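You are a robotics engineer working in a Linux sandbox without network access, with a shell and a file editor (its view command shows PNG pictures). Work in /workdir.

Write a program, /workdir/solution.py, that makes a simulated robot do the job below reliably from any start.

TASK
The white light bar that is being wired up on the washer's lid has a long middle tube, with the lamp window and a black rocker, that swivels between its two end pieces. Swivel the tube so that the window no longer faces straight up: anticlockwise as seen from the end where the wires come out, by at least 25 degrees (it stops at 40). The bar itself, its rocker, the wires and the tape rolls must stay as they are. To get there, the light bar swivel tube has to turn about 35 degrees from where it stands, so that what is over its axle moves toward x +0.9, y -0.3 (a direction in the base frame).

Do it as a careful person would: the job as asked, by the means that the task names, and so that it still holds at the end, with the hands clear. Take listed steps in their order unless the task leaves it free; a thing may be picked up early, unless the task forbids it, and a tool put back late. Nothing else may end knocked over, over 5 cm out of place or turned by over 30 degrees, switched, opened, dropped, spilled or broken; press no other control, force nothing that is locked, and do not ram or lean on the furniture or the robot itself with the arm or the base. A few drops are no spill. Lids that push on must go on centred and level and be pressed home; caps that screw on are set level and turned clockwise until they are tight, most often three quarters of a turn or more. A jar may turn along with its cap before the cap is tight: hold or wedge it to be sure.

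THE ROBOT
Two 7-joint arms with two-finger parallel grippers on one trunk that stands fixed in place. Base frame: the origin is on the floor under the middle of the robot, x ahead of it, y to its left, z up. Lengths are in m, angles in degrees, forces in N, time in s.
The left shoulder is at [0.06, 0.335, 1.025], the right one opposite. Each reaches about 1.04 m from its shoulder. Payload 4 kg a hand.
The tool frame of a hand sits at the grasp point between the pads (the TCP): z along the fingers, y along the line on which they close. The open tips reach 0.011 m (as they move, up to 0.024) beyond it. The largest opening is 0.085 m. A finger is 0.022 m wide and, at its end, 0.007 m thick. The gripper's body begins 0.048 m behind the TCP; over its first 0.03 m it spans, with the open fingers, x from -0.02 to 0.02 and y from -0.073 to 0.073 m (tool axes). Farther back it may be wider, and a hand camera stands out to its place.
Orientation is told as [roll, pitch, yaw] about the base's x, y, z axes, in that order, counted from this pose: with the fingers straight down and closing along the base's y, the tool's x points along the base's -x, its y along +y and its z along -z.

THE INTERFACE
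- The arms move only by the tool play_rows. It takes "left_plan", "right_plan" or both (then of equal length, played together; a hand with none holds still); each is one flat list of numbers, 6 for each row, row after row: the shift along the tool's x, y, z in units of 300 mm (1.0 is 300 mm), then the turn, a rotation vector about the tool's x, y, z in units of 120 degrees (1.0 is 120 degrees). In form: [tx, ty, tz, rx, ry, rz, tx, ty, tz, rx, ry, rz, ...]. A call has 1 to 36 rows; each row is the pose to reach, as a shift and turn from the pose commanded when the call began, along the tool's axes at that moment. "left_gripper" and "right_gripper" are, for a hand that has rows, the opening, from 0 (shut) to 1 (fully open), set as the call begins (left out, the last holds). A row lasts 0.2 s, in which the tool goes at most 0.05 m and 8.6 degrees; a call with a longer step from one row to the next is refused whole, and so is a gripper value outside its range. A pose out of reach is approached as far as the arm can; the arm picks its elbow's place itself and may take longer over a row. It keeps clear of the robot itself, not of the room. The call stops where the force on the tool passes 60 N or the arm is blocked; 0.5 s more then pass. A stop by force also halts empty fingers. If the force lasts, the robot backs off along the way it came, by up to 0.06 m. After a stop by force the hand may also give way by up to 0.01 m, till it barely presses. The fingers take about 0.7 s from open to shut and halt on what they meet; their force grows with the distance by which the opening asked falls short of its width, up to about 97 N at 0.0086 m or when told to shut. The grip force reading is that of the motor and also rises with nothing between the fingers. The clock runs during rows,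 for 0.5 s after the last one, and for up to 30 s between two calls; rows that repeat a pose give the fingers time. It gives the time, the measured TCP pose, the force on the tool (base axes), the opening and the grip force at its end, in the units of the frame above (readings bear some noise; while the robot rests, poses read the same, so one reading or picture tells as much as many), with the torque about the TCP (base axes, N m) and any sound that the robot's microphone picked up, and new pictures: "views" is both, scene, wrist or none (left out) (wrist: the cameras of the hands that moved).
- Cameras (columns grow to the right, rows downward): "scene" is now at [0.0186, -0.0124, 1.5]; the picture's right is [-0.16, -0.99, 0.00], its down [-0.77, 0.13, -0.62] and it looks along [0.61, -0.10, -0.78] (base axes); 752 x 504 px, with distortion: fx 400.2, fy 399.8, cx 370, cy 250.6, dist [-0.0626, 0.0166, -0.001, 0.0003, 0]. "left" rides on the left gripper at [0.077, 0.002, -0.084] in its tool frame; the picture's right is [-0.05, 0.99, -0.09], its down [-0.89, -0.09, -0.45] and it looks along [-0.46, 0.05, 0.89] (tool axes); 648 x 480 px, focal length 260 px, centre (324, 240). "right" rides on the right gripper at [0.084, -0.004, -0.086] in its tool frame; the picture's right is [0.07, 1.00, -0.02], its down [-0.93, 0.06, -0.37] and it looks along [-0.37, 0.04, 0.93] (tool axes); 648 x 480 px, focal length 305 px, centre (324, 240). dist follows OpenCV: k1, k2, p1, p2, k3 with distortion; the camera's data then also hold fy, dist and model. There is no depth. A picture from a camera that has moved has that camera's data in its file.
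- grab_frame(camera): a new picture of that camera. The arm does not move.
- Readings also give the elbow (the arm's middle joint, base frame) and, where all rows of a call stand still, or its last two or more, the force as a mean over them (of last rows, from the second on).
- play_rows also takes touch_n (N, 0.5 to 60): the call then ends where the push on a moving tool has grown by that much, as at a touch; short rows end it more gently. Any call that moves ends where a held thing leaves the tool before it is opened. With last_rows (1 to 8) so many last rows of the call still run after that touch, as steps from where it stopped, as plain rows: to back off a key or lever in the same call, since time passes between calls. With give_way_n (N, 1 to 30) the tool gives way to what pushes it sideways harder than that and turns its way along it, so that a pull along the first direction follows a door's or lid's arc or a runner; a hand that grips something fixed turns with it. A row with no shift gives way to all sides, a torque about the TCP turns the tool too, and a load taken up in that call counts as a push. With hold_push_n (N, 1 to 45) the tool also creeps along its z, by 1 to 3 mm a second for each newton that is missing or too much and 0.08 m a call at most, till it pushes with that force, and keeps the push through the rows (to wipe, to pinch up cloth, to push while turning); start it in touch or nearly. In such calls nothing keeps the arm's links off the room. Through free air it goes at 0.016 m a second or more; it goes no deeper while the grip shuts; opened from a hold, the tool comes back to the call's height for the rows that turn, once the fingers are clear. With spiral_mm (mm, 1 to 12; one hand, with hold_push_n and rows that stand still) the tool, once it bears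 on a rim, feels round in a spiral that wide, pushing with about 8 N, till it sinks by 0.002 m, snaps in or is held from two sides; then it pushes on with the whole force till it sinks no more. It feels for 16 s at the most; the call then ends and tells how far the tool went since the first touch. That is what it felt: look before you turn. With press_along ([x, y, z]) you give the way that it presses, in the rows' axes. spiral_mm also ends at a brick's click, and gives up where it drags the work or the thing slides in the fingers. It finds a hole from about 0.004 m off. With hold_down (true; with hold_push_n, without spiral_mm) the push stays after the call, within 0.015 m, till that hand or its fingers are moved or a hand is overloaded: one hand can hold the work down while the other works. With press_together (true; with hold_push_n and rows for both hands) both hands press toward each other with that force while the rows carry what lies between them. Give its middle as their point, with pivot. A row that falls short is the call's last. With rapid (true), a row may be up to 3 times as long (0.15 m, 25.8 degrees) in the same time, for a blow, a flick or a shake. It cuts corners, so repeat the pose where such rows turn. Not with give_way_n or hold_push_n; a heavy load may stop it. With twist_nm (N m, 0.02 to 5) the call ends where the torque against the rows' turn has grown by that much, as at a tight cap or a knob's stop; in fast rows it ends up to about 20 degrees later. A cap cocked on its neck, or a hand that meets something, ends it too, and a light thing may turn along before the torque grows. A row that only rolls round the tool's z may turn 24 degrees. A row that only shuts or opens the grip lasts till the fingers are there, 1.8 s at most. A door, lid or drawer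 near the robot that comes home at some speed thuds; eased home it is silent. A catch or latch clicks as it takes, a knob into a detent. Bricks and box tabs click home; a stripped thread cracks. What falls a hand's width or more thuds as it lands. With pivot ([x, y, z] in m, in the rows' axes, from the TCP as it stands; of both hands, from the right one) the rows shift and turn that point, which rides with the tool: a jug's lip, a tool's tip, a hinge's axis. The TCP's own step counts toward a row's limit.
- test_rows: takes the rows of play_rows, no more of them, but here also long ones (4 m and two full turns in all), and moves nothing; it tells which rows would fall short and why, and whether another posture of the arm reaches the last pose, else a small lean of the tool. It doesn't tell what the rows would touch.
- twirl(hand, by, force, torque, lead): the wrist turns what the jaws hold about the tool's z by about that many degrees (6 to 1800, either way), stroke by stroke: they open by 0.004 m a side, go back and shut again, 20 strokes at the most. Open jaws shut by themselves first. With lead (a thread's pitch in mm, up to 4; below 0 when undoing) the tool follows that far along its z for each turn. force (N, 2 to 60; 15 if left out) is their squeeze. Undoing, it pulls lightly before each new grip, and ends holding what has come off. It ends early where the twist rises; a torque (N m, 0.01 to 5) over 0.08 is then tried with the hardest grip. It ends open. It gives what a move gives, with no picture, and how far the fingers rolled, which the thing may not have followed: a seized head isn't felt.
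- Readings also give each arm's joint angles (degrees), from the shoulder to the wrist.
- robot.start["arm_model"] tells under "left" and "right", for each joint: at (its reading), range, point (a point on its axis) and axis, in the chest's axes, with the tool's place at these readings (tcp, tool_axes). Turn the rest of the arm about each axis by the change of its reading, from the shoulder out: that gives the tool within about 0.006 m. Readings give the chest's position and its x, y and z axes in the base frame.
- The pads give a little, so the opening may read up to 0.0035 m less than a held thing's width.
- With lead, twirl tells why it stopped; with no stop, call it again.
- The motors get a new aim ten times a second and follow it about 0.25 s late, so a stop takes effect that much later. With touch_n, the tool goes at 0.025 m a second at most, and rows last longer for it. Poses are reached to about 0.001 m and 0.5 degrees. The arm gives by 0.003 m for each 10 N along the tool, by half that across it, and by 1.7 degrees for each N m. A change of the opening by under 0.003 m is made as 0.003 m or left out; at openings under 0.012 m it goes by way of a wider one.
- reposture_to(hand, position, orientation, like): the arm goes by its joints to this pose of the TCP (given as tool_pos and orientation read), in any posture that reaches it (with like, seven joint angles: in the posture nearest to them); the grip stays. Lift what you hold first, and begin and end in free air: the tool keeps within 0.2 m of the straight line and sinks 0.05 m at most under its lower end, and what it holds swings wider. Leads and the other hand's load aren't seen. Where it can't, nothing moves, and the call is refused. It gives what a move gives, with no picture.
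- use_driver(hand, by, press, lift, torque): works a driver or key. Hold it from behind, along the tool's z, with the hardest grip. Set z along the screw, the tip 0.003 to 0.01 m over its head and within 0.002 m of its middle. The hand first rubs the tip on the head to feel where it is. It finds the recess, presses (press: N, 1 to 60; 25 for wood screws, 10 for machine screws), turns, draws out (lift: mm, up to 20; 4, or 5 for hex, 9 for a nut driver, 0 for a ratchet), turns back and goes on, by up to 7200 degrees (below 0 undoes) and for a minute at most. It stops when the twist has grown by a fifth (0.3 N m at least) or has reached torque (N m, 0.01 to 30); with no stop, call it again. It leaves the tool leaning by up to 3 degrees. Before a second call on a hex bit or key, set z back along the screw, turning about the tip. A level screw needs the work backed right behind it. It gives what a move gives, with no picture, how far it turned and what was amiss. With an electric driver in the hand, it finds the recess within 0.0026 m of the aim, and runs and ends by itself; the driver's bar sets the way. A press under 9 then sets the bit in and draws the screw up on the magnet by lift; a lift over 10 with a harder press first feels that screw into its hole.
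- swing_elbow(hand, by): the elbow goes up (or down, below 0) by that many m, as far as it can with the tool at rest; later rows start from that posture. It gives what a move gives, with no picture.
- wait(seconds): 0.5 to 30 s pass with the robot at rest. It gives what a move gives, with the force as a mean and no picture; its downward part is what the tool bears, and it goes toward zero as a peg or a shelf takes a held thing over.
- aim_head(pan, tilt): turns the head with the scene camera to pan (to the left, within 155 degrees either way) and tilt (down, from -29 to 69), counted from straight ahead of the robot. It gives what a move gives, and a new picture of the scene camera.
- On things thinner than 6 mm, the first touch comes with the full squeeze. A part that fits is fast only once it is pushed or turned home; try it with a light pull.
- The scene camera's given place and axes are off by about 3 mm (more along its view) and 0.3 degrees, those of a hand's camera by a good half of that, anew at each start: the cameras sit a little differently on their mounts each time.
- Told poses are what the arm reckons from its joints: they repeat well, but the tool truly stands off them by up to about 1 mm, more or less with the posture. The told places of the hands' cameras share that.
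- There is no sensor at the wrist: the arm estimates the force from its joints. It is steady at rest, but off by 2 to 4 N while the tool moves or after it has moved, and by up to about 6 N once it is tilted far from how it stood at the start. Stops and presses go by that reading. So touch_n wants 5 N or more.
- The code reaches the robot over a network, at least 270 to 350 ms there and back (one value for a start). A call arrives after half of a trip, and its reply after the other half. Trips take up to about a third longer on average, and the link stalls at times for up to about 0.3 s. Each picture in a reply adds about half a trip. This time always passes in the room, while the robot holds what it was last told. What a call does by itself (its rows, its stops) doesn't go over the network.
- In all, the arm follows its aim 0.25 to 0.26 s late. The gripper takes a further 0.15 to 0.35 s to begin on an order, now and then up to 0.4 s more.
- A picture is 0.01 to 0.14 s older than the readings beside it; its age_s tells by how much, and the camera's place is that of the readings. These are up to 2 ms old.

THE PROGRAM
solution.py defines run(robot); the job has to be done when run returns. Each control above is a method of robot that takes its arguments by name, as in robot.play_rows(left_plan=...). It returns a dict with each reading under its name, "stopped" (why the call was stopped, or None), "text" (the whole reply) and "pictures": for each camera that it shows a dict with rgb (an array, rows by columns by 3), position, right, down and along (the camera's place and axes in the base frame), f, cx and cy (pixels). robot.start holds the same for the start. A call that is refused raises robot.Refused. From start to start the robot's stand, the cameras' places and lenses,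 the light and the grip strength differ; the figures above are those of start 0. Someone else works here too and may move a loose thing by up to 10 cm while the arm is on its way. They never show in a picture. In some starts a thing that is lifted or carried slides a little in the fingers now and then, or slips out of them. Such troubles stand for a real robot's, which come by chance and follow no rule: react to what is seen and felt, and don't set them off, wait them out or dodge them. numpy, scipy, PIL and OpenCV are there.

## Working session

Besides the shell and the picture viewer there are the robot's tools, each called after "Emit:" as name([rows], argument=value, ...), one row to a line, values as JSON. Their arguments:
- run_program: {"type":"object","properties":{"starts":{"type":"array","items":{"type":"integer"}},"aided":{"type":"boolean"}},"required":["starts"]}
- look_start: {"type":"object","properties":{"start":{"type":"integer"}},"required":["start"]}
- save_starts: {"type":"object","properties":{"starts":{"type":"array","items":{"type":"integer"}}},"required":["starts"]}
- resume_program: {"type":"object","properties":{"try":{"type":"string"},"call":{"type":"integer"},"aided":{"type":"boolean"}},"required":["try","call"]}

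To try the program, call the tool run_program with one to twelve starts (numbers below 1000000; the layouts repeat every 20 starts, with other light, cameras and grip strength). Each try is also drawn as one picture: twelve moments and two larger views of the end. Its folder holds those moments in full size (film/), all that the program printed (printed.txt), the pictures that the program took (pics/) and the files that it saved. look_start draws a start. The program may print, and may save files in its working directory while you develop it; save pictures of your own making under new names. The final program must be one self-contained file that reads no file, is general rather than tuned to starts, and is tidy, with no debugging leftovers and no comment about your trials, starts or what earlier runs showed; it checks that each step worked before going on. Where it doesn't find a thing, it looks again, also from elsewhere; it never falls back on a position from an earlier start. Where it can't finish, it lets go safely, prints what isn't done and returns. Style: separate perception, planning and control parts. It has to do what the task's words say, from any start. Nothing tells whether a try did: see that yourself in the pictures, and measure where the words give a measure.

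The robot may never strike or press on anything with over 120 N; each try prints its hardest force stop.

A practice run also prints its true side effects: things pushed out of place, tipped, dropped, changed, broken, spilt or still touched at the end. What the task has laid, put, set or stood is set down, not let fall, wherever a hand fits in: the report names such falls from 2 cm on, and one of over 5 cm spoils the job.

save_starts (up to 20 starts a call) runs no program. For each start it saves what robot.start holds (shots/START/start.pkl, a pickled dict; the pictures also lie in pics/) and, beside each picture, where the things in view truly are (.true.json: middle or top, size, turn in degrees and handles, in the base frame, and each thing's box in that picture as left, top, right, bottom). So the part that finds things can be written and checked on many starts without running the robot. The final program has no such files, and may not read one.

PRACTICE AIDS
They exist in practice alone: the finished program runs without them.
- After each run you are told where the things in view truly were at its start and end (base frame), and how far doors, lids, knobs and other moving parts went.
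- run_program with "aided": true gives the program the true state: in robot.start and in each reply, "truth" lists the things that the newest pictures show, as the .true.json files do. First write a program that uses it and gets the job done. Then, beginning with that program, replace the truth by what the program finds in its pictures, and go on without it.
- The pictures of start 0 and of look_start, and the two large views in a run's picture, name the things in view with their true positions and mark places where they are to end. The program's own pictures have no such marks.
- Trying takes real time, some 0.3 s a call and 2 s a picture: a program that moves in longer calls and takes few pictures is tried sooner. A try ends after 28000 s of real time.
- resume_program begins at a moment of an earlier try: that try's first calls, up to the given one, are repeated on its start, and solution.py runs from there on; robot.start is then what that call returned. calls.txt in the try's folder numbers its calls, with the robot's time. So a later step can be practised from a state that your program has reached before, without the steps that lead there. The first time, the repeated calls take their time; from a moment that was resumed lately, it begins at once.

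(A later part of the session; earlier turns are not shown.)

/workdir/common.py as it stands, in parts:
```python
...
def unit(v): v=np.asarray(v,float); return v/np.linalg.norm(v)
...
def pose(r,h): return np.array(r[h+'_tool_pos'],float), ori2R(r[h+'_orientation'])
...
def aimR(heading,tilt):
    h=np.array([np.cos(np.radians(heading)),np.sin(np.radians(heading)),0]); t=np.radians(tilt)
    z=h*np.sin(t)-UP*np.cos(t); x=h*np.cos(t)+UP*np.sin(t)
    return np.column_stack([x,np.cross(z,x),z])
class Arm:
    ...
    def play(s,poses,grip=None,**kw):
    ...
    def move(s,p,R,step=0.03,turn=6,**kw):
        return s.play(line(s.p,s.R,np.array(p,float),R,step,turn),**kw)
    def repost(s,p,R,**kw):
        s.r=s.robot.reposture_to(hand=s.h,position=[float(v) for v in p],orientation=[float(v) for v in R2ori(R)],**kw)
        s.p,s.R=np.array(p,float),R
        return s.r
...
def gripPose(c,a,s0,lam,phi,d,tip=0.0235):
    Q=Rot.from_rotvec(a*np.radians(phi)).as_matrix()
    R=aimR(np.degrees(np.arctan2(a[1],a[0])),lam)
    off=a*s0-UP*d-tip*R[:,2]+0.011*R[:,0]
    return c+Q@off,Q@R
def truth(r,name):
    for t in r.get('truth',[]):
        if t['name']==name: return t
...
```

```bash
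cd /workdir; cat > t4.py <<'E'
import json,numpy as np
from common import *
S=np.array([0.06,-0.335,1.025])
for s in range(20):
  o=''
  for k in (s,s+20):
    T=[t for c in ['scene','left','right'] for t in json.load(open(f'shots/{k}/pics/000_{c}.true.json'))['things'] if 'swivel' in t['name']][0]
    c=np.array(T['pivot']);a=-unit(T['axis']);p=np.cross(a,UP)
    mx=[]
    for lam in (30,40,50):
        ok=[f for f in range(-40,30) if np.linalg.norm((lambda P,R:P-0.3095*R[:,2])(*gripPose(c,a,0.0,lam,f,0.004))-S)<0.728]
        mx.append(max(ok) if ok else None)
    o+=f'{k} {c} a{(c-S)@a:.3f} p{(c-S)@p:.3f} {mx} | '
  print(o)
E
python3 t4.py
```

```text
0 [0.842 0.084 0.828] a0.654 p0.599 [-15, -7, 1] | 20 [0.842 0.084 0.828] a0.654 p0.599 [-15, -7, 1] | 
1 [ 0.868 -0.053  0.828] a0.647 p0.560 [-6, 3, 12] | 21 [ 0.868 -0.052  0.828] a0.648 p0.560 [-6, 3, 12] | 
2 [ 0.823 -0.042  0.814] a0.562 p0.593 [1, 8, 16] | 22 [ 0.823 -0.042  0.814] a0.562 p0.593 [1, 8, 16] | 
3 [0.859 0.045 0.722] a0.635 p0.616 [-14, -7, -2] | 23 [0.859 0.046 0.722] a0.636 p0.616 [-14, -7, -2] | 
4 [ 0.842 -0.115  0.731] a0.580 p0.568 [4, 12, 19] | 24 [ 0.842 -0.115  0.731] a0.580 p0.568 [4, 12, 19] | 
5 [ 0.875 -0.087  0.722] a0.634 p0.569 [-4, 3, 11] | 25 [ 0.875 -0.087  0.722] a0.634 p0.569 [-4, 3, 11] | 
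6 [0.816 0.067 0.817] a0.603 p0.607 [-8, 0, 7] | 26 [0.816 0.067 0.817] a0.603 p0.607 [-8, 0, 7] | 
7 [0.879 0.034 0.728] a0.665 p0.604 [-17, -10, -4] | 27 [0.879 0.034 0.728] a0.665 p0.604 [-17, -10, -4] | 
8 [ 0.888 -0.008  0.735] a0.657 p0.600 [-15, -7, -1] | 28 [ 0.888 -0.008  0.735] a0.657 p0.600 [-15, -7, -1] | 
9 [ 0.835 -0.048  0.736] a0.623 p0.543 [3, 11, 20] | 29 [ 0.835 -0.048  0.736] a0.623 p0.543 [3, 11, 20] | 
10 [ 0.849 -0.079  0.822] a0.603 p0.570 [-1, 8, 17] | 30 [ 0.849 -0.079  0.822] a0.603 p0.570 [-1, 8, 17] | 
11 [ 0.872 -0.077  0.803] a0.615 p0.589 [-6, 2, 10] | 31 [ 0.872 -0.077  0.803] a0.615 p0.589 [-6, 2, 10] | 
12 [ 0.8   -0.113  0.813] a0.544 p0.548 [12, 21, 29] | 32 [ 0.8   -0.113  0.813] a0.544 p0.548 [12, 21, 29] | 
13 [0.862 0.035 0.822] a0.640 p0.608 [-14, -6, 1] | 33 [0.862 0.034 0.822] a0.639 p0.609 [-14, -6, 1] | 
14 [ 0.895 -0.048  0.835] a0.660 p0.587 [-14, -5, 3] | 34 [ 0.895 -0.048  0.835] a0.660 p0.587 [-14, -5, 3] | 
15 [0.816 0.001 0.715] a0.586 p0.584 [0, 7, 14] | 35 [0.816 0.001 0.715] a0.586 p0.584 [0, 7, 14] | 
16 [0.814 0.007 0.726] a0.616 p0.553 [2, 10, 18] | 36 [0.814 0.007 0.726] a0.616 p0.553 [2, 10, 18] | 
17 [0.813 0.003 0.832] a0.587 p0.580 [-1, 8, 16] | 37 [0.813 0.003 0.832] a0.587 p0.580 [-1, 8, 16] | 
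18 [ 0.824 -0.019  0.831] a0.607 p0.561 [0, 9, 19] | 38 [ 0.824 -0.019  0.831] a0.607 p0.561 [0, 9, 19] | 
19 [ 0.819 -0.017  0.748] a0.607 p0.556 [3, 11, 19] | 39 [ 0.819 -0.017  0.767] a0.607 p0.556 [3, 11, 20] | 
```

```bash
cd /workdir; cat common.py > solution.py; cat > exp2.py <<'E'
def run(robot):
    T=truth(robot.start,'light bar swivel tube')
    c=np.array(T['pivot']); a=-unit(T['axis']); p=np.cross(a,UP)
    S=np.array([0.06,-0.335,1.025])
    arm=Arm(robot,'right'); shots={}
    d=c-S; hd=np.degrees(np.arctan2(d[1],d[0])); h=unit([d[0],d[1],0])
    shots['head']=robot.aim_head(pan=0.,tilt=40.)
    arm.repost(c-0.2*h+0.2*UP,aimR(hd,40))
    shots['survey']=robot.grab_frame(camera='right')
    for f in (-40,-20,0):
        shots[f'orbit{f}']=r=arm.move(*gripPose(c,a,-0.06,48,f,-0.05),views='wrist')
    B=truth(r,'light bar'); W=B['size'][0]*0.030/0.218
    lam=45; s0=0.0; dd=0.003; f0=-22
    f1=min(-2,max(f for f in range(-40,30) if np.linalg.norm((lambda P,R:P-0.3095*R[:,2])(*gripPose(c,a,s0,lam,f,dd))-S)<0.728))
    log=[f'size {B["size"]} f1 {f1}']
    def note(tag,r):
        t=truth(r,'light bar swivel tube'); b=truth(r,'light bar')
        log.append(f"{tag} {t and t['now']} tilt {b and b['tilt']} dp {t and np.round((np.array(t['pivot'])-c)@np.array([a,p,UP]).T*1000)} F {r['right_contact_force']} w {r['right_width']} {r['right_finger_force']} q4 {r['right_joint angles'][3]}")
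    def pressed(f,N):
        P,R=gripPose(c,a,s0,lam,f,dd); z=R[:,2]
        return P-0.00015*N*(UP+z*z[2]),R
    for k in range(3):
        arm.move(*gripPose(c,a,s0,lam,f0,-0.025),grip=(W+0.012)/0.085)
        r=arm.move(*pressed(f0,0),step=0.005,views='wrist'); note('down',r)
        r=arm.play([pressed(f0,0)]*4,grip=(W-0.006)/0.085,views='wrist'); note('grip',r)
        r=arm.play([pressed(f0,n) for n in (5,10,15,15)]+[pressed(f,15) for f in list(np.linspace(f0,f1,9)[1:])+[f1]*2],views='wrist'); note('turn',r)
        arm.play([pressed(f1,n) for n in (8,3)])
        arm.play([(arm.p,arm.R)]*3,grip=(W+0.012)/0.085)
        arm.move(*gripPose(c,a,s0,lam,f1,-0.025),step=0.01)
        shots[f'after{k}']=r=arm.move(*gripPose(c,a,-0.06,48,0,-0.05),step=0.015,grip=1,views='wrist'); note('look',r)
        t=truth(r,'light bar swivel tube')
        if t and t['now']<-33: break
    shots['side']=arm.move(*gripPose(c,a,-0.06,48,-30,-0.05),views='wrist')
    pickle.dump(shots,open('shots.pkl','wb'))
    open('log.txt','w').write('\n'.join(log)+'\n')
E
cat exp2.py >> solution.py
```

```text
(no output)
```

Emit:
run_program(starts=[7,0,3,14,5,15], aided=true)

```text
start 7: the program ran to its end; ended at 69 s after 31 calls; force stops 0; side effects: none; picture: runs/005_start7/film.png
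truly, at the start (base frame, m): light bar swivel tube middle [0.879, 0.034, 0.729], turned to -0.0 degrees (shut -40.0, open 40.0); multimeter dial middle [0.377, -0.184, 0.751], turned to 0.0 degrees (shut 0.0, open 120.0); red meter probe middle [0.511, -0.161, 0.722], turned -88.0 degrees; black wire offcut middle [0.479, -0.224, 0.717]; red wire offcut middle [0.531, -0.235, 0.717]; black meter probe middle [0.511, -0.128, 0.722], turned -88.0 degrees; red test lead middle [0.569, -0.246, 0.718]; black test lead middle [0.574, -0.249, 0.718]; white cable offcut middle [0.6, -0.222, 0.718]; multimeter middle [0.376, -0.17, 0.73], turned -88.0 degrees; first black tape strip middle [0.794, 0.025, 0.724], its own corners [[0.823, 0.034, 0.716], [0.779, -0.001, 0.716], [0.778, -0.001, 0.733], [0.823, 0.034, 0.733]], 8% lying open; red cable wire middle [0.84, 0.18, 0.717]; black insulating tape roll middle [0.808, 0.007, 0.724], turned -13.0 degrees; second black tape strip middle [0.806, -0.017, 0.724], its own corners [[0.779, -0.003, 0.716], [0.835, -0.008, 0.716], [0.835, -0.008, 0.733], [0.779, -0.003, 0.733]], 9% lying open
truly, at the end (base frame, m): light bar swivel tube middle [0.879, 0.037, 0.729], turned to -0.5 degrees (shut -40.0, open 40.0); second black tape strip middle [0.806, -0.017, 0.724], its own corners [[0.779, -0.003, 0.716], [0.835, -0.008, 0.716], [0.835, -0.008, 0.733], [0.779, -0.003, 0.733]], 9% lying open; black insulating tape roll middle [0.808, 0.007, 0.724], turned -13.0 degrees; first black tape strip middle [0.794, 0.025, 0.724], its own corners [[0.823, 0.034, 0.716], [0.779, -0.001, 0.716], [0.778, -0.001, 0.733], [0.823, 0.034, 0.733]], 8% lying open; light bar middle [0.879, 0.037, 0.728], turned -115.0 degrees; light bar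 rocker switch middle [0.891, 0.064, 0.74], turned to -12.0 degrees (shut -12.0, open 12.0); first red tape strip middle [0.925, 0.008, 0.724], its own corners [[0.937, 0.037, 0.716], [0.934, -0.02, 0.716], [0.934, -0.02, 0.732], [0.937, 0.037, 0.732]], 10% lying open; red insulating tape roll middle [0.943, 0.005, 0.724], turned -68.0 degrees; second red tape strip middle [0.959, -0.003, 0.724], its own corners [[0.936, -0.02, 0.716], [0.959, 0.026, 0.716], [0.959, 0.026, 0.732], [0.936, -0.02, 0.732]], 10% lying open; wash tub lid middle [0.877, 0.107, 0.709], turned to -0.0 degrees (shut 0.0, open 104.0); black cable wire end middle [0.846, 0.14, 0.717], turned -11.0 degrees; black lamp lead end middle [0.848, 0.14, 0.717], turned -11.0 degrees; black lamp lead middle [0.879, 0.149, 0.717]; red lamp lead middle [0.912, 0.137, 0.718]; black cable wire middle [0.856, 0.166, 0.717]; spin tub lid middle [0.881, -0.191, 0.709], turned to -0.0 degrees (shut 0.0, open 104.0)
truly, parts that move: light bar swivel tube turns from -40 (shut) to 40 (open) degrees: -0 at the start, -0.5 to -0 on the way, -0.5 at the end; multimeter dial turns from 0 (shut) to 120 (open) degrees: 0 at the start, 0 to 0 on the way, 0 at the end; light bar rocker switch turns from -12 (shut) to 12 (open) degrees: -12 at the start, -12 to -12 on the way, -12 at the end; spin tub lid turns from 0 (shut) to 104 (open) degrees: -0 at the start, -0 to -0 on the way, -0 at the end; wash tub lid turns from 0 (shut) to 104 (open) degrees: -0 at the start, -0 to -0 on the way, -0 at the end

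start 0: the program ran to its end; ended at 52 s after 23 calls; force stops 0; side effects: none; picture: runs/005_start0/film.png
truly, at the start (base frame, m): light bar swivel tube middle [0.842, 0.084, 0.829], turned to -0.0 degrees (shut -40.0, open 40.0); multimeter dial middle [0.293, -0.202, 0.854], turned to 0.0 degrees (shut 0.0, open 120.0); black meter probe middle [0.433, -0.129, 0.821], turned -84.0 degrees; multimeter middle [0.291, -0.186, 0.83], turned -84.0 degrees; red meter probe middle [0.436, -0.167, 0.821], turned -84.0 degrees; black wire offcut middle [0.411, -0.24, 0.815]; red wire offcut middle [0.471, -0.248, 0.815]; red test lead middle [0.515, -0.257, 0.816]; white cable offcut middle [0.548, -0.227, 0.816]; black test lead middle [0.521, -0.26, 0.816]
truly, at the end (base frame, m): light bar swivel tube middle [0.842, 0.085, 0.829], turned to -38.1 degrees (shut -40.0, open 40.0); second black tape strip middle [0.764, 0.02, 0.824], its own corners [[0.733, 0.033, 0.814], [0.798, 0.031, 0.815], [0.797, 0.032, 0.833], [0.733, 0.033, 0.834]], 12% lying open; black insulating tape roll middle [0.764, 0.047, 0.824], turned -9.0 degrees; first black tape strip middle [0.746, 0.068, 0.824], its own corners [[0.779, 0.08, 0.814], [0.731, 0.037, 0.814], [0.73, 0.037, 0.834], [0.779, 0.08, 0.833]], 12% lying open; light bar middle [0.842, 0.085, 0.828], turned -109.0 degrees; light bar rocker switch middle [0.861, 0.115, 0.839], turned to -12.0 degrees (shut -12.0, open 12.0); first red tape strip middle [0.894, 0.058, 0.824], its own corners [[0.895, 0.092, 0.815], [0.908, 0.027, 0.815], [0.908, 0.027, 0.833], [0.9, 0.093, 0.832]], 14% lying open; red insulating tape roll middle [0.916, 0.056, 0.824], turned -65.0 degrees; wash tub lid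 middle [0.834, 0.166, 0.807], turned to -0.0 degrees (shut 0.0, open 104.0); black lamp lead end middle [0.796, 0.201, 0.815], turned -8.0 degrees; black cable wire end middle [0.794, 0.201, 0.815], turned -8.0 degrees; black lamp lead middle [0.83, 0.213, 0.815]; red lamp lead middle [0.869, 0.201, 0.816]; black cable wire middle [0.803, 0.231, 0.815]; white cable end middle [0.828, 0.233, 0.816], turned -116.0 degrees; red lamp lead end middle [0.932, 0.179, 0.815], turned 24.0 degrees
truly, parts that move: light bar swivel tube turns from -40 (shut) to 40 (open) degrees: -0 at the start, -38.1 to -0 on the way, -38.1 at the end; multimeter dial turns from 0 (shut) to 120 (open) degrees: 0 at the start, 0 to 0 on the way, 0 at the end; light bar rocker switch turns from -12 (shut) to 12 (open) degrees: -12 at the start, -12 to -12 on the way, -12 at the end; wash tub lid turns from 0 (shut) to 104 (open) degrees: -0 at the start, -0 to -0 on the way, -0 at the end; spin tub lid turns from 0 (shut) to 104 (open) degrees: -0 at the start, -0 to -0 on the way, -0 at the end

start 3: the program ran to its end; ended at 53 s after 23 calls; force stops 0; side effects: none; picture: runs/005_start3/film.png
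truly, at the start (base frame, m): light bar swivel tube middle [0.859, 0.045, 0.722], turned to -0.0 degrees (shut -40.0, open 40.0); red meter probe middle [0.497, -0.166, 0.715], turned -86.0 degrees; multimeter dial middle [0.37, -0.194, 0.744], turned to 0.0 degrees (shut 0.0, open 120.0); black wire offcut middle [0.473, -0.23, 0.71]; red wire offcut middle [0.526, -0.238, 0.71]; black meter probe middle [0.495, -0.133, 0.715], turned -86.0 degrees; red test lead middle [0.564, -0.247, 0.711]; black test lead middle [0.569, -0.25, 0.711]; white cable offcut middle [0.594, -0.222, 0.711]; multimeter middle [0.369, -0.18, 0.723], turned -86.0 degrees; second black tape strip middle [0.789, -0.008, 0.717], its own corners [[0.762, 0.004, 0.709], [0.818, 0.002, 0.709], [0.818, 0.002, 0.726], [0.762, 0.004, 0.726]], 9% lying open
truly, at the end (base frame, m): light bar swivel tube middle [0.859, 0.048, 0.722], turned to -36.4 degrees (shut -40.0, open 40.0); second black tape strip middle [0.789, -0.008, 0.717], its own corners [[0.762, 0.004, 0.709], [0.818, 0.002, 0.709], [0.818, 0.002, 0.726], [0.762, 0.004, 0.726]], 9% lying open; black insulating tape roll middle [0.79, 0.015, 0.717], turned -11.0 degrees; first black tape strip middle [0.775, 0.033, 0.717], its own corners [[0.804, 0.043, 0.709], [0.761, 0.006, 0.709], [0.761, 0.006, 0.726], [0.804, 0.043, 0.726]], 8% lying open; light bar middle [0.859, 0.048, 0.721], turned -110.0 degrees; light bar rocker switch middle [0.876, 0.073, 0.731], turned to -12.0 degrees (shut -12.0, open 12.0); first red tape strip middle [0.906, 0.022, 0.717], its own corners [[0.916, 0.051, 0.709], [0.917, -0.005, 0.709], [0.917, -0.005, 0.725], [0.916, 0.051, 0.725]], 10% lying open; red insulating tape roll middle [0.924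, 0.02, 0.717], turned -66.0 degrees; second red tape strip middle [0.94, 0.012, 0.717], its own corners [[0.919, -0.006, 0.709], [0.939, 0.041, 0.709], [0.939, 0.041, 0.725], [0.919, -0.006, 0.725]], 9% lying open; wash tub lid middle [0.854, 0.118, 0.703], turned to -0.0 degrees (shut 0.0, open 104.0); black lamp lead end middle [0.821, 0.149, 0.71], turned -9.0 degrees; black cable wire end middle [0.819, 0.15, 0.71], turned -9.0 degrees; black lamp lead middle [0.851, 0.16, 0.71]; red lamp lead middle [0.885, 0.149, 0.711]; black cable wire middle [0.829, 0.176, 0.71]; spin tub lid middle [0.872, -0.178, 0.703], turned to -0.0 degrees (shut 0.0, open 104.0)
truly, parts that move: light bar swivel tube turns from -40 (shut) to 40 (open) degrees: -0 at the start, -36.4 to -0 on the way, -36.4 at the end; multimeter dial turns from 0 (shut) to 120 (open) degrees: 0 at the start, 0 to 0 on the way, 0 at the end; light bar rocker switch turns from -12 (shut) to 12 (open) degrees: -12 at the start, -12 to -12 on the way, -12 at the end; wash tub lid turns from 0 (shut) to 104 (open) degrees: -0 at the start, -0 to -0 on the way, -0 at the end; spin tub lid turns from 0 (shut) to 104 (open) degrees: -0 at the start, -0 to -0 on the way, -0 at the end

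start 14: the program ran to its end; ended at 51 s after 23 calls; force stops 0; side effects: none; picture: runs/005_start14/film.png
truly, at the start (base frame, m): light bar swivel tube middle [0.895, -0.048, 0.835], turned to -0.0 degrees (shut -40.0, open 40.0); multimeter dial middle [0.301, -0.234, 0.86], turned to 0.0 degrees (shut 0.0, open 120.0); red meter probe middle [0.448, -0.223, 0.828], turned -94.0 degrees; black meter probe middle [0.451, -0.186, 0.828], turned -94.0 degrees; multimeter middle [0.303, -0.218, 0.836], turned -94.0 degrees; black wire offcut middle [0.412, -0.292, 0.821]; red wire offcut middle [0.47, -0.31, 0.821]; red test lead middle [0.511, -0.327, 0.823]; black test lead middle [0.517, -0.331, 0.823]; white cable offcut middle [0.549, -0.303, 0.823]
truly, at the end (base frame, m): light bar swivel tube middle [0.895, -0.046, 0.835], turned to -40.0 degrees (shut -40.0, open 40.0); second black tape strip middle [0.806, -0.096, 0.83], its own corners [[0.777, -0.077, 0.82], [0.84, -0.089, 0.82], [0.84, -0.089, 0.839], [0.777, -0.077, 0.839]], 9% lying open; black insulating tape roll middle [0.811, -0.07, 0.83], turned -19.0 degrees; first black tape strip middle [0.797, -0.047, 0.83], its own corners [[0.831, -0.041, 0.82], [0.777, -0.075, 0.82], [0.777, -0.075, 0.839], [0.831, -0.041, 0.839]], 8% lying open; light bar middle [0.895, -0.046, 0.834], turned -119.0 degrees; light bar rocker switch middle [0.919, -0.021, 0.845], turned to -12.0 degrees (shut -12.0, open 12.0); first red tape strip middle [0.943, -0.082, 0.829], its own corners [[0.96, -0.05, 0.82], [0.951, -0.115, 0.82], [0.95, -0.115, 0.838], [0.96, -0.05, 0.838]], 10% lying open; red insulating tape roll middle [0.963, -0.088, 0.829], turned -74.0 degrees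; second red tape strip middle [0.98, -0.099, 0.829], its own corners [[0.953, -0.115, 0.82], [0.984, -0.066, 0.82], [0.984, -0.066, 0.838], [0.953, -0.115, 0.838]], 9% lying open; wash tub lid middle [0.901, 0.035, 0.813], turned to -0.0 degrees (shut 0.0, open 104.0); black lamp lead end middle [0.869, 0.076, 0.821], turned -18.0 degrees; black cable wire end middle [0.867, 0.077, 0.821], turned -18.0 degrees; black lamp lead middle [0.905, 0.082, 0.822]; red lamp lead middle [0.942, 0.064, 0.822]; black cable wire middle [0.882, 0.105, 0.822]; white cable end middle [0.907, 0.103, 0.822], turned -126.0 degrees
truly, parts that move: light bar swivel tube turns from -40 (shut) to 40 (open) degrees: -0 at the start, -40 to -0 on the way, -40 at the end; multimeter dial turns from 0 (shut) to 120 (open) degrees: 0 at the start, 0 to 0 on the way, 0 at the end; light bar rocker switch turns from -12 (shut) to 12 (open) degrees: -12 at the start, -12 to -12 on the way, -12 at the end; wash tub lid turns from 0 (shut) to 104 (open) degrees: -0 at the start, -0 to -0 on the way, -0 at the end; spin tub lid turns from 0 (shut) to 104 (open) degrees: -0 at the start, -0 to -0 on the way, -0 at the end

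start 5: the program ran to its end; ended at 52 s after 23 calls; force stops 0; side effects: none; picture: runs/005_start5/film.png
truly, at the start (base frame, m): light bar swivel tube middle [0.875, -0.087, 0.723], turned to -0.0 degrees (shut -40.0, open 40.0); black test lead middle [0.542, -0.321, 0.712]; red test lead middle [0.537, -0.318, 0.712]; white cable offcut middle [0.571, -0.299, 0.712]; red wire offcut middle [0.502, -0.302, 0.711]; black wire offcut middle [0.452, -0.285, 0.711]; red meter probe middle [0.492, -0.228, 0.717], turned -96.0 degrees; black meter probe middle [0.495, -0.195, 0.717], turned -96.0 degrees; multimeter dial middle [0.359, -0.232, 0.744], turned to 0.0 degrees (shut 0.0, open 120.0); multimeter middle [0.36, -0.218, 0.724], turned -96.0 degrees; spin tub lid middle [0.848, -0.306, 0.704], turned to -0.0 degrees (shut 0.0, open 104.0); second black tape strip middle [0.798, -0.126, 0.719], its own corners [[0.774, -0.109, 0.711], [0.827, -0.121, 0.711], [0.827, -0.121, 0.727], [0.774, -0.109, 0.727]], 9% lying open
truly, at the end (base frame, m): light bar swivel tube middle [0.875, -0.086, 0.723], turned to -40.0 degrees (shut -40.0, open 40.0); second black tape strip middle [0.798, -0.126, 0.719], its own corners [[0.774, -0.109, 0.711], [0.827, -0.121, 0.711], [0.827, -0.121, 0.727], [0.774, -0.109, 0.727]], 9% lying open; black insulating tape roll middle [0.803, -0.104, 0.719], turned -21.0 degrees; first black tape strip middle [0.791, -0.085, 0.719], its own corners [[0.82, -0.081, 0.711], [0.774, -0.108, 0.711], [0.774, -0.108, 0.727], [0.82, -0.081, 0.727]], 9% lying open; light bar middle [0.875, -0.086, 0.722], turned -121.0 degrees; light bar rocker switch middle [0.896, -0.064, 0.731], turned to -12.0 degrees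 (shut -12.0, open 12.0); first red tape strip middle [0.917, -0.119, 0.719], its own corners [[0.936, -0.099, 0.711], [0.922, -0.146, 0.711], [0.922, -0.146, 0.726], [0.936, -0.099, 0.726]], 10% lying open; red insulating tape roll middle [0.933, -0.124, 0.718], turned -76.0 degrees; second red tape strip middle [0.947, -0.133, 0.719], its own corners [[0.923, -0.146, 0.711], [0.951, -0.106, 0.711], [0.951, -0.106, 0.726], [0.923, -0.146, 0.726]], 9% lying open; wash tub lid middle [0.883, -0.016, 0.704], turned to -0.0 degrees (shut 0.0, open 104.0); black lamp lead end middle [0.857, 0.021, 0.711], turned -20.0 degrees; black cable wire end middle [0.855, 0.021, 0.711], turned -20.0 degrees; black lamp lead middle [0.888, 0.024, 0.711]; red lamp lead middle [0.918, 0.008, 0.712]; black cable wire middle [0.869, 0.045, 0.711]; spin tub lid middle [0.848, -0.306, 0.704], turned to -0.0 degrees (shut 0.0, open 104.0)
truly, parts that move: light bar swivel tube turns from -40 (shut) to 40 (open) degrees: -0 at the start, -40 to -0 on the way, -40 at the end; multimeter dial turns from 0 (shut) to 120 (open) degrees: 0 at the start, 0 to 0 on the way, 0 at the end; spin tub lid turns from 0 (shut) to 104 (open) degrees: -0 at the start, -0 to -0 on the way, -0 at the end; light bar rocker switch turns from -12 (shut) to 12 (open) degrees: -12 at the start, -12 to -12 on the way, -12 at the end; wash tub lid turns from 0 (shut) to 104 (open) degrees: -0 at the start, -0 to -0 on the way, -0 at the end

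start 15: the program ran to its end; ended at 53 s after 23 calls; force stops 0; side effects: none; picture: runs/005_start15/film.png
truly, at the start (base frame, m): light bar swivel tube middle [0.816, 0.001, 0.715], turned to -0.0 degrees (shut -40.0, open 40.0); red meter probe middle [0.457, -0.205, 0.708], turned -86.0 degrees; black meter probe middle [0.455, -0.173, 0.708], turned -86.0 degrees; white cable offcut middle [0.554, -0.261, 0.704]; red wire offcut middle [0.486, -0.276, 0.703]; red test lead middle [0.524, -0.286, 0.704]; black test lead middle [0.529, -0.288, 0.704]; black wire offcut middle [0.434, -0.268, 0.703]; multimeter dial middle [0.333, -0.232, 0.737], turned to 0.0 degrees (shut 0.0, open 120.0); multimeter middle [0.332, -0.218, 0.716], turned -86.0 degrees; second black tape strip middle [0.747, -0.052, 0.711], its own corners [[0.721, -0.039, 0.702], [0.776, -0.042, 0.702], [0.776, -0.041, 0.719], [0.721, -0.04, 0.719]], 10% lying open; first black tape strip middle [0.733, -0.01, 0.711], its own corners [[0.761, -0.001, 0.702], [0.719, -0.036, 0.702], [0.719, -0.036, 0.719], [0.762, -0.001, 0.719]], 10% lying open; black insulating tape roll middle [0.748, -0.028, 0.711], turned -11.0 degrees; spin tub lid middle [0.828, -0.219, 0.696], turned to -0.0 degrees (shut 0.0, open 104.0); red cable wire middle [0.773, 0.143, 0.703]
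truly, at the end (base frame, m): light bar swivel tube middle [0.816, 0.002, 0.715], turned to -40.0 degrees (shut -40.0, open 40.0); second black tape strip middle [0.747, -0.052, 0.711], its own corners [[0.721, -0.039, 0.702], [0.776, -0.042, 0.702], [0.776, -0.041, 0.719], [0.721, -0.04, 0.719]], 10% lying open; black insulating tape roll middle [0.748, -0.028, 0.711], turned -11.0 degrees; first black tape strip middle [0.733, -0.01, 0.711], its own corners [[0.761, -0.001, 0.702], [0.719, -0.036, 0.702], [0.719, -0.036, 0.719], [0.762, -0.001, 0.719]], 10% lying open; light bar middle [0.816, 0.002, 0.714], turned -111.0 degrees; light bar rocker switch middle [0.833, 0.026, 0.723], turned to -12.0 degrees (shut -12.0, open 12.0); first red tape strip middle [0.862, -0.023, 0.711], its own corners [[0.877, 0.001, 0.703], [0.872, -0.049, 0.703], [0.872, -0.049, 0.718], [0.877, 0.001, 0.718]], 10% lying open; red insulating tape roll middle [0.88, -0.024, 0.711], turned -66.0 degrees; wash tub lid middle [0.812, 0.073, 0.696], turned to -0.0 degrees (shut 0.0, open 104.0); black lamp lead end middle [0.779, 0.104, 0.703], turned -11.0 degrees; black cable wire end middle [0.777, 0.104, 0.703], turned -11.0 degrees; black lamp lead middle [0.81, 0.112, 0.703]; red lamp lead middle [0.842, 0.102, 0.704]; black cable wire middle [0.787, 0.13, 0.703]; spin tub lid middle [0.828, -0.219, 0.696], turned to -0.0 degrees (shut 0.0, open 104.0); white cable end middle [0.808, 0.132, 0.704], turned -118.0 degrees
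truly, parts that move: light bar swivel tube turns from -40 (shut) to 40 (open) degrees: -0 at the start, -40 to -0 on the way, -40 at the end; multimeter dial turns from 0 (shut) to 120 (open) degrees: 0 at the start, 0 to 0 on the way, 0 at the end; spin tub lid turns from 0 (shut) to 104 (open) degrees: -0 at the start, -0 to -0 on the way, -0 at the end; wash tub lid turns from 0 (shut) to 104 (open) degrees: -0 at the start, -0 to -0 on the way, -0 at the end; light bar rocker switch turns from -12 (shut) to 12 (open) degrees: -12 at the start, -12 to -12 on the way, -12 at the end
```

```bash
cd /workdir; for d in runs/00[4-9]*; do echo $d; grep -v down $d/log.txt; done
```

```text
runs/005_start0
size [0.223, 0.031, 0.027] f1 -3
grip -0.1 tilt 0 dp [-0. -1.  0.] F [1.4, -2.4, -3.7] w 0.0302 46.9 q4 51.2
turn -19.0 tilt 0 dp [0. 1. 0.] F [0.6, -3.3, 0.4] w 0.0302 47.2 q4 17.0
look -18.9 tilt 0 dp [0. 0. 0.] F [2.5, -2.5, -4.1] w 0.0853 0.0 q4 35.7
grip -19.2 tilt 0 dp [ 1. -0.  0.] F [1.7, -1.1, -2.6] w 0.0299 43.8 q4 51.2
turn -38.1 tilt 0 dp [2. 0. 0.] F [0.9, -3.4, -0.4] w 0.0299 44.6 q4 17.8
look -38.1 tilt 0 dp [ 1. -0.  0.] F [2.1, -3.4, -3.5] w 0.0853 0.0 q4 35.4
runs/005_start14
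size [0.223, 0.031, 0.027] f1 -2
grip -0.0 tilt 0 dp [0. 0. 0.] F [-1.3, 0.7, 0.7] w 0.0304 16.1 q4 52.8
turn -17.5 tilt 3 dp [1. 0. 0.] F [-2.5, 0.3, 5.0] w 0.0304 16.0 q4 19.2
look -20.4 tilt 0 dp [ 1. -0.  0.] F [1.6, 1.2, 0.3] w 0.0851 0.0 q4 38.5
grip -20.4 tilt 0 dp [ 1. -0.  0.] F [-1.0, 1.0, 2.7] w 0.0299 15.4 q4 52.9
turn -39.6 tilt 1 dp [ 2. -0.  0.] F [-1.9, -0.2, 5.1] w 0.0299 16.0 q4 19.9
look -40.0 tilt 0 dp [ 2. -1.  0.] F [-0.1, 0.8, 1.6] w 0.0849 0.0 q4 37.8
runs/005_start15
size [0.193, 0.027, 0.024] f1 -2
grip -1.1 tilt 0 dp [0. 0. 0.] F [-0.5, 1.1, 1.4] w 0.0264 55.3 q4 66.1
turn -20.5 tilt 0 dp [1. 1. 0.] F [-0.4, -0.2, 4.9] w 0.0264 55.1 q4 43.3
look -20.9 tilt 0 dp [0. 0. 0.] F [0.5, -0.2, -1.3] w 0.0852 0.0 q4 55.0
grip -22.0 tilt 0 dp [ 1. -0.  0.] F [-0.9, 0.0, 0.5] w 0.0261 43.3 q4 66.0
turn -40.0 tilt 2 dp [2. 0. 0.] F [-0.5, 0.9, 5.0] w 0.0261 43.1 q4 43.3
look -40.0 tilt 0 dp [ 1. -0.  0.] F [0.3, -0.2, 0.3] w 0.0852 0.1 q4 54.8
runs/005_start3
size [0.196, 0.027, 0.024] f1 -4
grip -0.3 tilt 0 dp [ 1. -0.  0.] F [-0.1, 0.6, -0.9] w 0.0269 22.0 q4 49.1
turn -18.0 tilt 0 dp [2. 0. 0.] F [0.4, -1.4, 2.3] w 0.0269 22.1 q4 15.9
look -18.0 tilt 0 dp [ 2. -1.  0.] F [-0.3, 0.8, -1.6] w 0.0847 0.1 q4 33.9
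grip -18.3 tilt 0 dp [ 2. -1.  0.] F [0.0, -0.2, -1.0] w 0.0264 21.3 q4 48.8
turn -36.4 tilt 0 dp [ 3. -0.  0.] F [-0.1, -1.3, 2.7] w 0.0264 22.1 q4 15.7
look -36.4 tilt 0 dp [ 3. -1.  0.] F [-0.6, 0.6, -1.0] w 0.0852 0.2 q4 34.9
runs/005_start5
size [0.193, 0.027, 0.024] f1 -2
grip -0.5 tilt 0 dp [ 0. -1.  0.] F [-1.3, -0.1, 0.4] w 0.0264 41.0 q4 63.2
turn -20.4 tilt 0 dp [ 2. -1.  0.] F [-1.2, 2.0, 4.4] w 0.0264 41.0 q4 39.1
look -20.4 tilt 0 dp [ 0. -1.  0.] F [-0.8, -0.2, -1.4] w 0.0852 0.2 q4 53.2
grip -20.6 tilt 0 dp [ 0. -1.  0.] F [-2.1, -0.1, 0.2] w 0.026 40.2 q4 62.7
turn -40.0 tilt 0 dp [ 3. -2.  0.] F [-1.5, 1.4, 4.3] w 0.026 40.2 q4 39.3
look -40.0 tilt 0 dp [ 1. -1.  0.] F [-1.4, 0.8, -0.5] w 0.0848 0.0 q4 53.3
runs/005_start7
size [0.197, 0.028, 0.024] f1 -6
grip -0.0 tilt 0 dp [ 1. -0.  0.] F [-4.7, -0.6, 2.8] w 0.0269 42.4 q4 45.0
turn -0.1 tilt 15 dp [1. 2. 3.] F [-3.9, -2.5, 5.8] w 0.0269 42.6 q4 16.5
look -0.1 tilt 0 dp [ 1. -3.  0.] F [-2.8, -0.8, 1.7] w 0.0848 0.1 q4 31.9
grip -0.1 tilt 1 dp [ 1. -2.  1.] F [-3.6, -0.1, 1.9] w 0.0269 42.9 q4 45.8
turn -0.2 tilt 16 dp [1. 1. 3.] F [-4.7, -2.2, 6.0] w 0.0269 42.4 q4 15.1
look -0.3 tilt 0 dp [ 1. -3.  0.] F [-3.7, -1.7, 1.0] w 0.0851 0.1 q4 32.9
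grip -0.3 tilt 0 dp [ 2. -1.  1.] F [-4.4, -1.5, 2.7] w 0.0269 42.5 q4 45.5
turn -0.4 tilt 16 dp [3. 2. 3.] F [-2.2, -2.4, 6.6] w 0.0269 42.7 q4 16.4
look -0.5 tilt 0 dp [ 3. -1.  0.] F [-4.0, -1.3, 1.7] w 0.0851 0.0 q4 32.8
```

```bash
cd /workdir; cat common.py > solution.py; cat >> solution.py <<'E'
def run(robot):
    c=np.array([0.879,0.034,0.728]); a=unit([0.4,0.92,0]); p=np.cross(a,UP); M=np.array([a,p,UP])
    arm=Arm(robot,'right')
    lam=45; s0=0.0; dd=0.003; f0=-22; f1=-6
    arm.p,arm.R=gripPose(c,a,s0,lam,f0,dd)
    log=[]
    def note(tag,r,f):
        t=truth(r,'light bar swivel tube'); b=truth(r,'light bar'); P,R=pose(r,'right')
        log.append(f"{tag} {t and t['now']} tilt {b and b['tilt']} dp {np.round(M@(np.array(t['pivot'])-c)*1000)} tcp {np.round(M@(P-gripPose(c,a,s0,lam,f,dd)[0])*1000,1)} rot {np.round(M@np.degrees(Rot.from_matrix(R@arm.R.T).as_rotvec()),1)} F {np.round(M@r['right_contact_force'],1)} T {np.round(M@r['right_torque'],2)} w {r['right_width']} {r['right_finger_force']}")
    def pressed(f,mm):
        P,R=gripPose(c,a,s0,lam,f,dd)
        return P-UP*mm/1000,R
    for mm in (0,2,4,6,8,10):
        r=arm.play([pressed(f0,mm)]*4,views='wrist'); note(f'press{mm}',r,f0)
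    for f in (-18,-14,-10,-6):
        r=arm.play([pressed(f-2,mm)]+[pressed(f,mm)]*3,views='wrist'); note(f'turn{f}',r,f)
    for mm in (12,14,16,0):
        r=arm.play([pressed(f,mm)]*4,views='wrist'); note(f'press{mm}',r,f)
    open('log.txt','w').write('\n'.join(log)+'\n')
E
```

```text
(no output)
```

Emit:
resume_program(try="005_start7", call=9, aided=true)

```text
start 7: the program ran to its end; ended at 46 s after 14 calls; force stops 0; side effects: light tube is still touched; picture: runs/006_start7/film.png
truly, at the start (base frame, m): light bar swivel tube middle [0.879, 0.034, 0.729], turned to -0.0 degrees (shut -40.0, open 40.0); multimeter dial middle [0.377, -0.184, 0.751], turned to 0.0 degrees (shut 0.0, open 120.0); red meter probe middle [0.511, -0.161, 0.722], turned -88.0 degrees; black wire offcut middle [0.479, -0.224, 0.717]; red wire offcut middle [0.531, -0.235, 0.717]; black meter probe middle [0.511, -0.128, 0.722], turned -88.0 degrees; red test lead middle [0.569, -0.246, 0.718]; black test lead middle [0.574, -0.249, 0.718]; white cable offcut middle [0.6, -0.222, 0.718]; multimeter middle [0.376, -0.17, 0.73], turned -88.0 degrees; first black tape strip middle [0.794, 0.025, 0.724], its own corners [[0.823, 0.034, 0.716], [0.779, -0.001, 0.716], [0.778, -0.001, 0.733], [0.823, 0.034, 0.733]], 8% lying open; red cable wire middle [0.84, 0.18, 0.717]; black insulating tape roll middle [0.808, 0.007, 0.724], turned -13.0 degrees; second black tape strip middle [0.806, -0.017, 0.724], its own corners [[0.779, -0.003, 0.716], [0.835, -0.008, 0.716], [0.835, -0.008, 0.733], [0.779, -0.003, 0.733]], 9% lying open
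truly, at the end (base frame, m): light bar swivel tube middle [0.88, 0.034, 0.731], turned to -1.9 degrees (shut -40.0, open 40.0); light bar middle [0.88, 0.034, 0.73], turned -114.0 degrees; light bar rocker switch middle [0.895, 0.06, 0.742], turned to -12.0 degrees (shut -12.0, open 12.0); first red tape strip middle [0.925, 0.008, 0.724], its own corners [[0.937, 0.037, 0.716], [0.934, -0.02, 0.716], [0.934, -0.02, 0.732], [0.937, 0.037, 0.732]], 10% lying open; black insulating tape roll middle [0.808, 0.007, 0.724], turned -13.0 degrees; red insulating tape roll middle [0.943, 0.005, 0.724], turned -68.0 degrees; second black tape strip middle [0.806, -0.017, 0.724], its own corners [[0.779, -0.003, 0.716], [0.835, -0.008, 0.716], [0.835, -0.008, 0.733], [0.779, -0.003, 0.733]], 9% lying open; first black tape strip middle [0.794, 0.025, 0.724], its own corners [[0.823, 0.034, 0.716], [0.779, -0.001, 0.716], [0.778, -0.001, 0.733], [0.823, 0.034, 0.733]], 8% lying open; wash tub lid middle [0.877, 0.107, 0.709], turned to -0.0 degrees (shut 0.0, open 104.0); second red tape strip middle [0.959, -0.003, 0.724], its own corners [[0.936, -0.02, 0.716], [0.959, 0.026, 0.716], [0.959, 0.026, 0.732], [0.936, -0.02, 0.732]], 10% lying open; red lamp lead middle [0.91, 0.135, 0.723]; black lamp lead end middle [0.845, 0.14, 0.717], turned -13.0 degrees; black cable wire end middle [0.843, 0.141, 0.717], turned -13.0 degrees; black lamp lead middle [0.876, 0.147, 0.721]; red lamp lead end middle [0.965, 0.112, 0.717], turned 22.0 degrees; white cable end middle [0.875, 0.168, 0.718], turned -119.0 degrees
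truly, parts that move: light bar swivel tube turns from -40 (shut) to 40 (open) degrees: -0 at the start, -1.9 to 0.3 on the way, -1.9 at the end; multimeter dial turns from 0 (shut) to 120 (open) degrees: 0 at the start, 0 to 0 on the way, 0 at the end; light bar rocker switch turns from -12 (shut) to 12 (open) degrees: -12 at the start, -12 to -12 on the way, -12 at the end; spin tub lid turns from 0 (shut) to 104 (open) degrees: -0 at the start, -0 to -0 on the way, -0 at the end; wash tub lid turns from 0 (shut) to 104 (open) degrees: -0 at the start, -0 to -0 on the way, -0 at the end; wash timer dial turns from 0 (shut) to 300 (open) degrees: 0 at the start, 0 to 0 on the way, 0 at the end; wash selector dial turns from -90 (shut) to 90 (open) degrees: 0 at the start, 0 to 0 on the way, 0 at the end
```

```bash
cd /workdir; d=$(ls -dt runs/* | head -1); echo $d; cat $d/log.txt
```

```text
runs/006_start7
press0 -0.0 tilt 0 dp [ 1. -0.  0.] tcp [0.5 0.4 0.3] rot [0.  0.  0.2] F [-2.5 -4.   2.7] T [-0.41 -0.21 -0.31] w 0.0269 42.8
press2 0.0 tilt 0 dp [1. 1. 0.] tcp [0.6 0.9 0.5] rot [-0.1  0.2  0.3] F [-1.9 -3.2  4.9] T [-0.42  0.01 -0.35] w 0.0269 42.6
press4 0.0 tilt 0 dp [1. 1. 0.] tcp [0.6 1.  0.5] rot [-0.1  0.3  0.2] F [-2.6 -3.8  7.4] T [-0.39 -0.18 -0.3 ] w 0.0269 42.3
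press6 0.1 tilt 0 dp [1. 1. 0.] tcp [0.6 1.  0.4] rot [-0.1  0.3  0.2] F [-3.7 -4.8  9.6] T [-0.36 -0.23 -0.32] w 0.0269 42.4
press8 0.2 tilt 0 dp [1. 1. 0.] tcp [0.6 1.1 0.4] rot [-0.2  0.3  0.2] F [-4.6 -5.6 11.5] T [-0.32 -0.24 -0.31] w 0.0269 42.1
press10 0.3 tilt 0 dp [1. 1. 0.] tcp [0.6 1.2 0.4] rot [-0.2  0.3  0.3] F [-5.8 -6.9 13.7] T [-0.31 -0.32 -0.27] w 0.0269 42.5
turn-18 0.2 tilt 3 dp [1. 2. 1.] tcp [1.  2.3 0.6] rot [-0.7  0.5  0.1] F [-4.6 -5.8 12.9] T [-0.57 -0.25 -0.32] w 0.0269 42.4
turn-14 0.0 tilt 7 dp [1. 3. 2.] tcp [0.7 2.9 1.1] rot [-0.9  0.6  0.1] F [-3.3 -3.8 12.8] T [-0.58 -0.26 -0.1 ] w 0.0269 42.6
turn-10 -0.6 tilt 10 dp [2. 4. 2.] tcp [0.8 3.7 1.8] rot [-0.9  0.6  0.1] F [-2.6 -2.7 11.9] T [-0.54 -0.05 -0.26] w 0.0269 41.9
turn-6 -1.0 tilt 14 dp [1. 4. 2.] tcp [0.7 4.6 2.1] rot [-1.   0.6 -0.1] F [-2.8 -3.7 12.4] T [-0.67 -0.26 -0.46] w 0.0269 42.8
press12 -1.1 tilt 14 dp [1. 4. 2.] tcp [0.7 4.7 2.1] rot [-0.9  0.7 -0.1] F [-4.5 -5.4 14.6] T [-0.63 -0.26 -0.46] w 0.0269 42.2
press14 -1.1 tilt 14 dp [2. 5. 2.] tcp [0.8 4.8 2.1] rot [-0.9  0.7 -0.2] F [-5.9 -7.  16.7] T [-0.62 -0.25 -0.53] w 0.0269 42.4
press16 -1.2 tilt 13 dp [2. 5. 2.] tcp [0.9 4.7 2. ] rot [-1.   0.8 -0.2] F [-5.1 -6.1 18.2] T [-0.62 -0.27 -0.47] w 0.0269 42.5
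press0 -1.9 tilt 13 dp [0. 1. 2.] tcp [-0.3  1.4  2. ] rot [-0.5  0.3 -0.2] F [-1.8 -1.2  4.1] T [-0.47  0.03 -0.32] w 0.0269 42.3
```

```bash
cd /workdir; python3 - <<'E'
s=open('solution.py').read()
i=s.index("    def pressed(f,mm):")
s=s[:i]+'''    def pressed(f,mm):
        P,R=gripPose(c,a,s0,lam,f,dd)
        return P-(UP+0.14*a+0.2*p)*mm/1000,R
    last=0
    for mm in (8,13,18,25,32,40):
        r=arm.play([pressed(f0,m) for m in np.linspace(last,mm,4)]+[pressed(f0,mm)]*2,views='wrist'); note(f'press{mm}',r,f0)
        last=mm
        r=arm.play([pressed(f,mm) for f in (-20,-18,-16,-14,-12,-12,-12)],views='wrist'); note(f'  turn',r,-12)
        r=arm.play([pressed(f,mm) for f in (-14,-16,-18,-20,-22)])
    r=arm.play([pressed(f0,m) for m in np.linspace(last,0,8)]+[pressed(f0,0)]*2,views='wrist'); note(f'press0',r,f0)
    open('log.txt','w').write('\\n'.join(log)+'\\n')
'''
open('solution.py','w').write(s)
E
```

```text
(no output)
```

Emit:
resume_program(try="005_start7", call=9, aided=true)

```text
start 7: the program ran to its end; ended at 64 s after 19 calls; force stops 0; side effects: light tube is still touched; picture: runs/007_start7/film.png
truly, at the start (base frame, m): light bar swivel tube middle [0.879, 0.034, 0.729], turned to -0.0 degrees (shut -40.0, open 40.0); multimeter dial middle [0.377, -0.184, 0.751], turned to 0.0 degrees (shut 0.0, open 120.0); red meter probe middle [0.511, -0.161, 0.722], turned -88.0 degrees; black wire offcut middle [0.479, -0.224, 0.717]; red wire offcut middle [0.531, -0.235, 0.717]; black meter probe middle [0.511, -0.128, 0.722], turned -88.0 degrees; red test lead middle [0.569, -0.246, 0.718]; black test lead middle [0.574, -0.249, 0.718]; white cable offcut middle [0.6, -0.222, 0.718]; multimeter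 middle [0.376, -0.17, 0.73], turned -88.0 degrees; first black tape strip middle [0.794, 0.025, 0.724], its own corners [[0.823, 0.034, 0.716], [0.779, -0.001, 0.716], [0.778, -0.001, 0.733], [0.823, 0.034, 0.733]], 8% lying open; red cable wire middle [0.84, 0.18, 0.717]; black insulating tape roll middle [0.808, 0.007, 0.724], turned -13.0 degrees; second black tape strip middle [0.806, -0.017, 0.724], its own corners [[0.779, -0.003, 0.716], [0.835, -0.008, 0.716], [0.835, -0.008, 0.733], [0.779, -0.003, 0.733]], 9% lying open
truly, at the end (base frame, m): light bar swivel tube middle [0.879, 0.034, 0.729], turned to 2.1 degrees (shut -40.0, open 40.0); light bar middle [0.879, 0.034, 0.728], turned -113.0 degrees; light bar rocker switch middle [0.891, 0.062, 0.74], turned to -12.0 degrees (shut -12.0, open 12.0); first red tape strip middle [0.925, 0.008, 0.724], its own corners [[0.937, 0.037, 0.716], [0.934, -0.02, 0.716], [0.934, -0.02, 0.732], [0.937, 0.037, 0.732]], 10% lying open; black insulating tape roll middle [0.808, 0.007, 0.724], turned -13.0 degrees; first black tape strip middle [0.794, 0.025, 0.724], its own corners [[0.823, 0.034, 0.716], [0.779, -0.001, 0.716], [0.778, -0.001, 0.733], [0.823, 0.034, 0.733]], 8% lying open; second black tape strip middle [0.806, -0.017, 0.724], its own corners [[0.779, -0.003, 0.716], [0.835, -0.008, 0.716], [0.835, -0.008, 0.733], [0.779, -0.003, 0.733]], 9% lying open; red insulating tape roll middle [0.943, 0.005, 0.724], turned -68.0 degrees; wash tub lid middle [0.877, 0.107, 0.709], turned to -0.0 degrees (shut 0.0, open 104.0); second red tape strip middle [0.959, -0.003, 0.724], its own corners [[0.936, -0.02, 0.716], [0.959, 0.026, 0.716], [0.959, 0.026, 0.732], [0.936, -0.02, 0.732]], 10% lying open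; red lamp lead middle [0.911, 0.135, 0.718]; black lamp lead end middle [0.846, 0.14, 0.717], turned -13.0 degrees; black cable wire end middle [0.844, 0.14, 0.717], turned -13.0 degrees; black lamp lead middle [0.877, 0.147, 0.717]; red lamp lead end middle [0.966, 0.112, 0.717], turned 23.0 degrees; white cable end middle [0.875, 0.167, 0.718], turned -120.0 degrees
truly, parts that move: light bar swivel tube turns from -40 (shut) to 40 (open) degrees: -0 at the start, -8.8 to 3.1 on the way, 2.1 at the end; multimeter dial turns from 0 (shut) to 120 (open) degrees: 0 at the start, 0 to 0 on the way, 0 at the end; light bar rocker switch turns from -12 (shut) to 12 (open) degrees: -12 at the start, -12 to -12 on the way, -12 at the end; wash tub lid turns from 0 (shut) to 104 (open) degrees: -0 at the start, -0 to -0 on the way, -0 at the end
STOP stopped in row 6 (right hand): the arm was blocked; the commanded pose is now the measured one
STOP stopped in row 7 (right hand): the arm was blocked; the commanded pose is now the measured one
STOP stopped in row 5 (right hand): the arm was blocked; the commanded pose is now the measured one
```

```bash
cd /workdir; d=$(ls -dt runs/* | head -1); echo $d; cat $d/log.txt
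```

```text
runs/007_start7
press8 0.0 tilt 0 dp [ 1. -0.  0.] tcp [0.3 0.2 0.3] rot [-0.3  0.2  0.3] F [-1.6 -4.1  9.7] T [-0.37 -0.32 -0.23] w 0.0269 42.0
  turn -0.5 tilt 9 dp [0. 1. 2.] tcp [-0.2  1.6  1.5] rot [-0.8  0.5  0.1] F [-0.8 -1.7  8.4] T [-0.61 -0.06 -0.37] w 0.0269 42.6
press13 0.6 tilt 0 dp [0. 0. 0.] tcp [-0.1  0.   0.4] rot [-0.6  0.6  0. ] F [-3.5 -4.5 13.7] T [-0.36 -0.23 -0.13] w 0.0269 42.3
  turn -8.7 tilt 0 dp [0. 0. 0.] tcp [-0.2 -0.   0.3] rot [-1.1  0.7 -0.1] F [-1.2 -2.8 12.2] T [-0.43 -0.09 -0.24] w 0.0269 42.4
press18 1.0 tilt 0 dp [0. 0. 0.] tcp [-0.2  0.4  0.3] rot [-0.7  1.  -0. ] F [-2.7 -3.3 17. ] T [-0.32 -0.11 -0.07] w 0.0269 42.7
  turn -8.8 tilt 0 dp [0. 0. 0.] tcp [-0.3  0.2  0.4] rot [-0.9  1.  -0.2] F [-2.3 -4.5 17.9] T [-0.47 -0.12 -0.47] w 0.0269 42.3
press25 1.5 tilt 0 dp [0. 0. 0.] tcp [-0.2  0.1  0.1] rot [-1.3  1.  -0.2] F [-5.4 -7.6 24.1] T [-0.46 -0.18 -0.27] w 0.0269 42.5
  turn -8.4 tilt 0 dp [0. 0. 0.] tcp [-0.3  0.2  0.1] rot [-1.3  1.3 -0.3] F [-3.8 -5.  21.9] T [-0.5   0.11 -0.28] w 0.0269 42.4
press32 1.8 tilt 0 dp [0. 1. 0.] tcp [-0.1  0.5  0.3] rot [-1.5  1.5 -0.1] F [-7.4 -7.3 29.7] T [-0.54  0.11 -0.19] w 0.0269 42.5
  turn -8.1 tilt 0 dp [0. 1. 0.] tcp [-0.3  0.7 -0. ] rot [-1.5  2.  -0.2] F [-4.9 -8.  28.4] T [-0.71  0.12 -0.63] w 0.0269 42.8
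press40 2.3 tilt 0 dp [1. 1. 0.] tcp [0.1 0.9 0.1] rot [0. 0. 0.] F [-3.4 -4.   3.3] T [-0.43  0.14 -0.16] w 0.0269 42.6
  turn -6.9 tilt 0 dp [2. 2. 0.] tcp [ 0.3  2.2 -0.2] rot [0. 0. 0.] F [-3.4 -4.2  2.7] T [-0.56 -0.03 -0.29] w 0.0269 42.0
press0 2.1 tilt 0 dp [0. 1. 0.] tcp [-0.1  1.3  0.4] rot [-0.2  0.1 -0.3] F [-2.6 -1.4  3.7] T [-0.51  0.25 -0.31] w 0.0269 42.2
```

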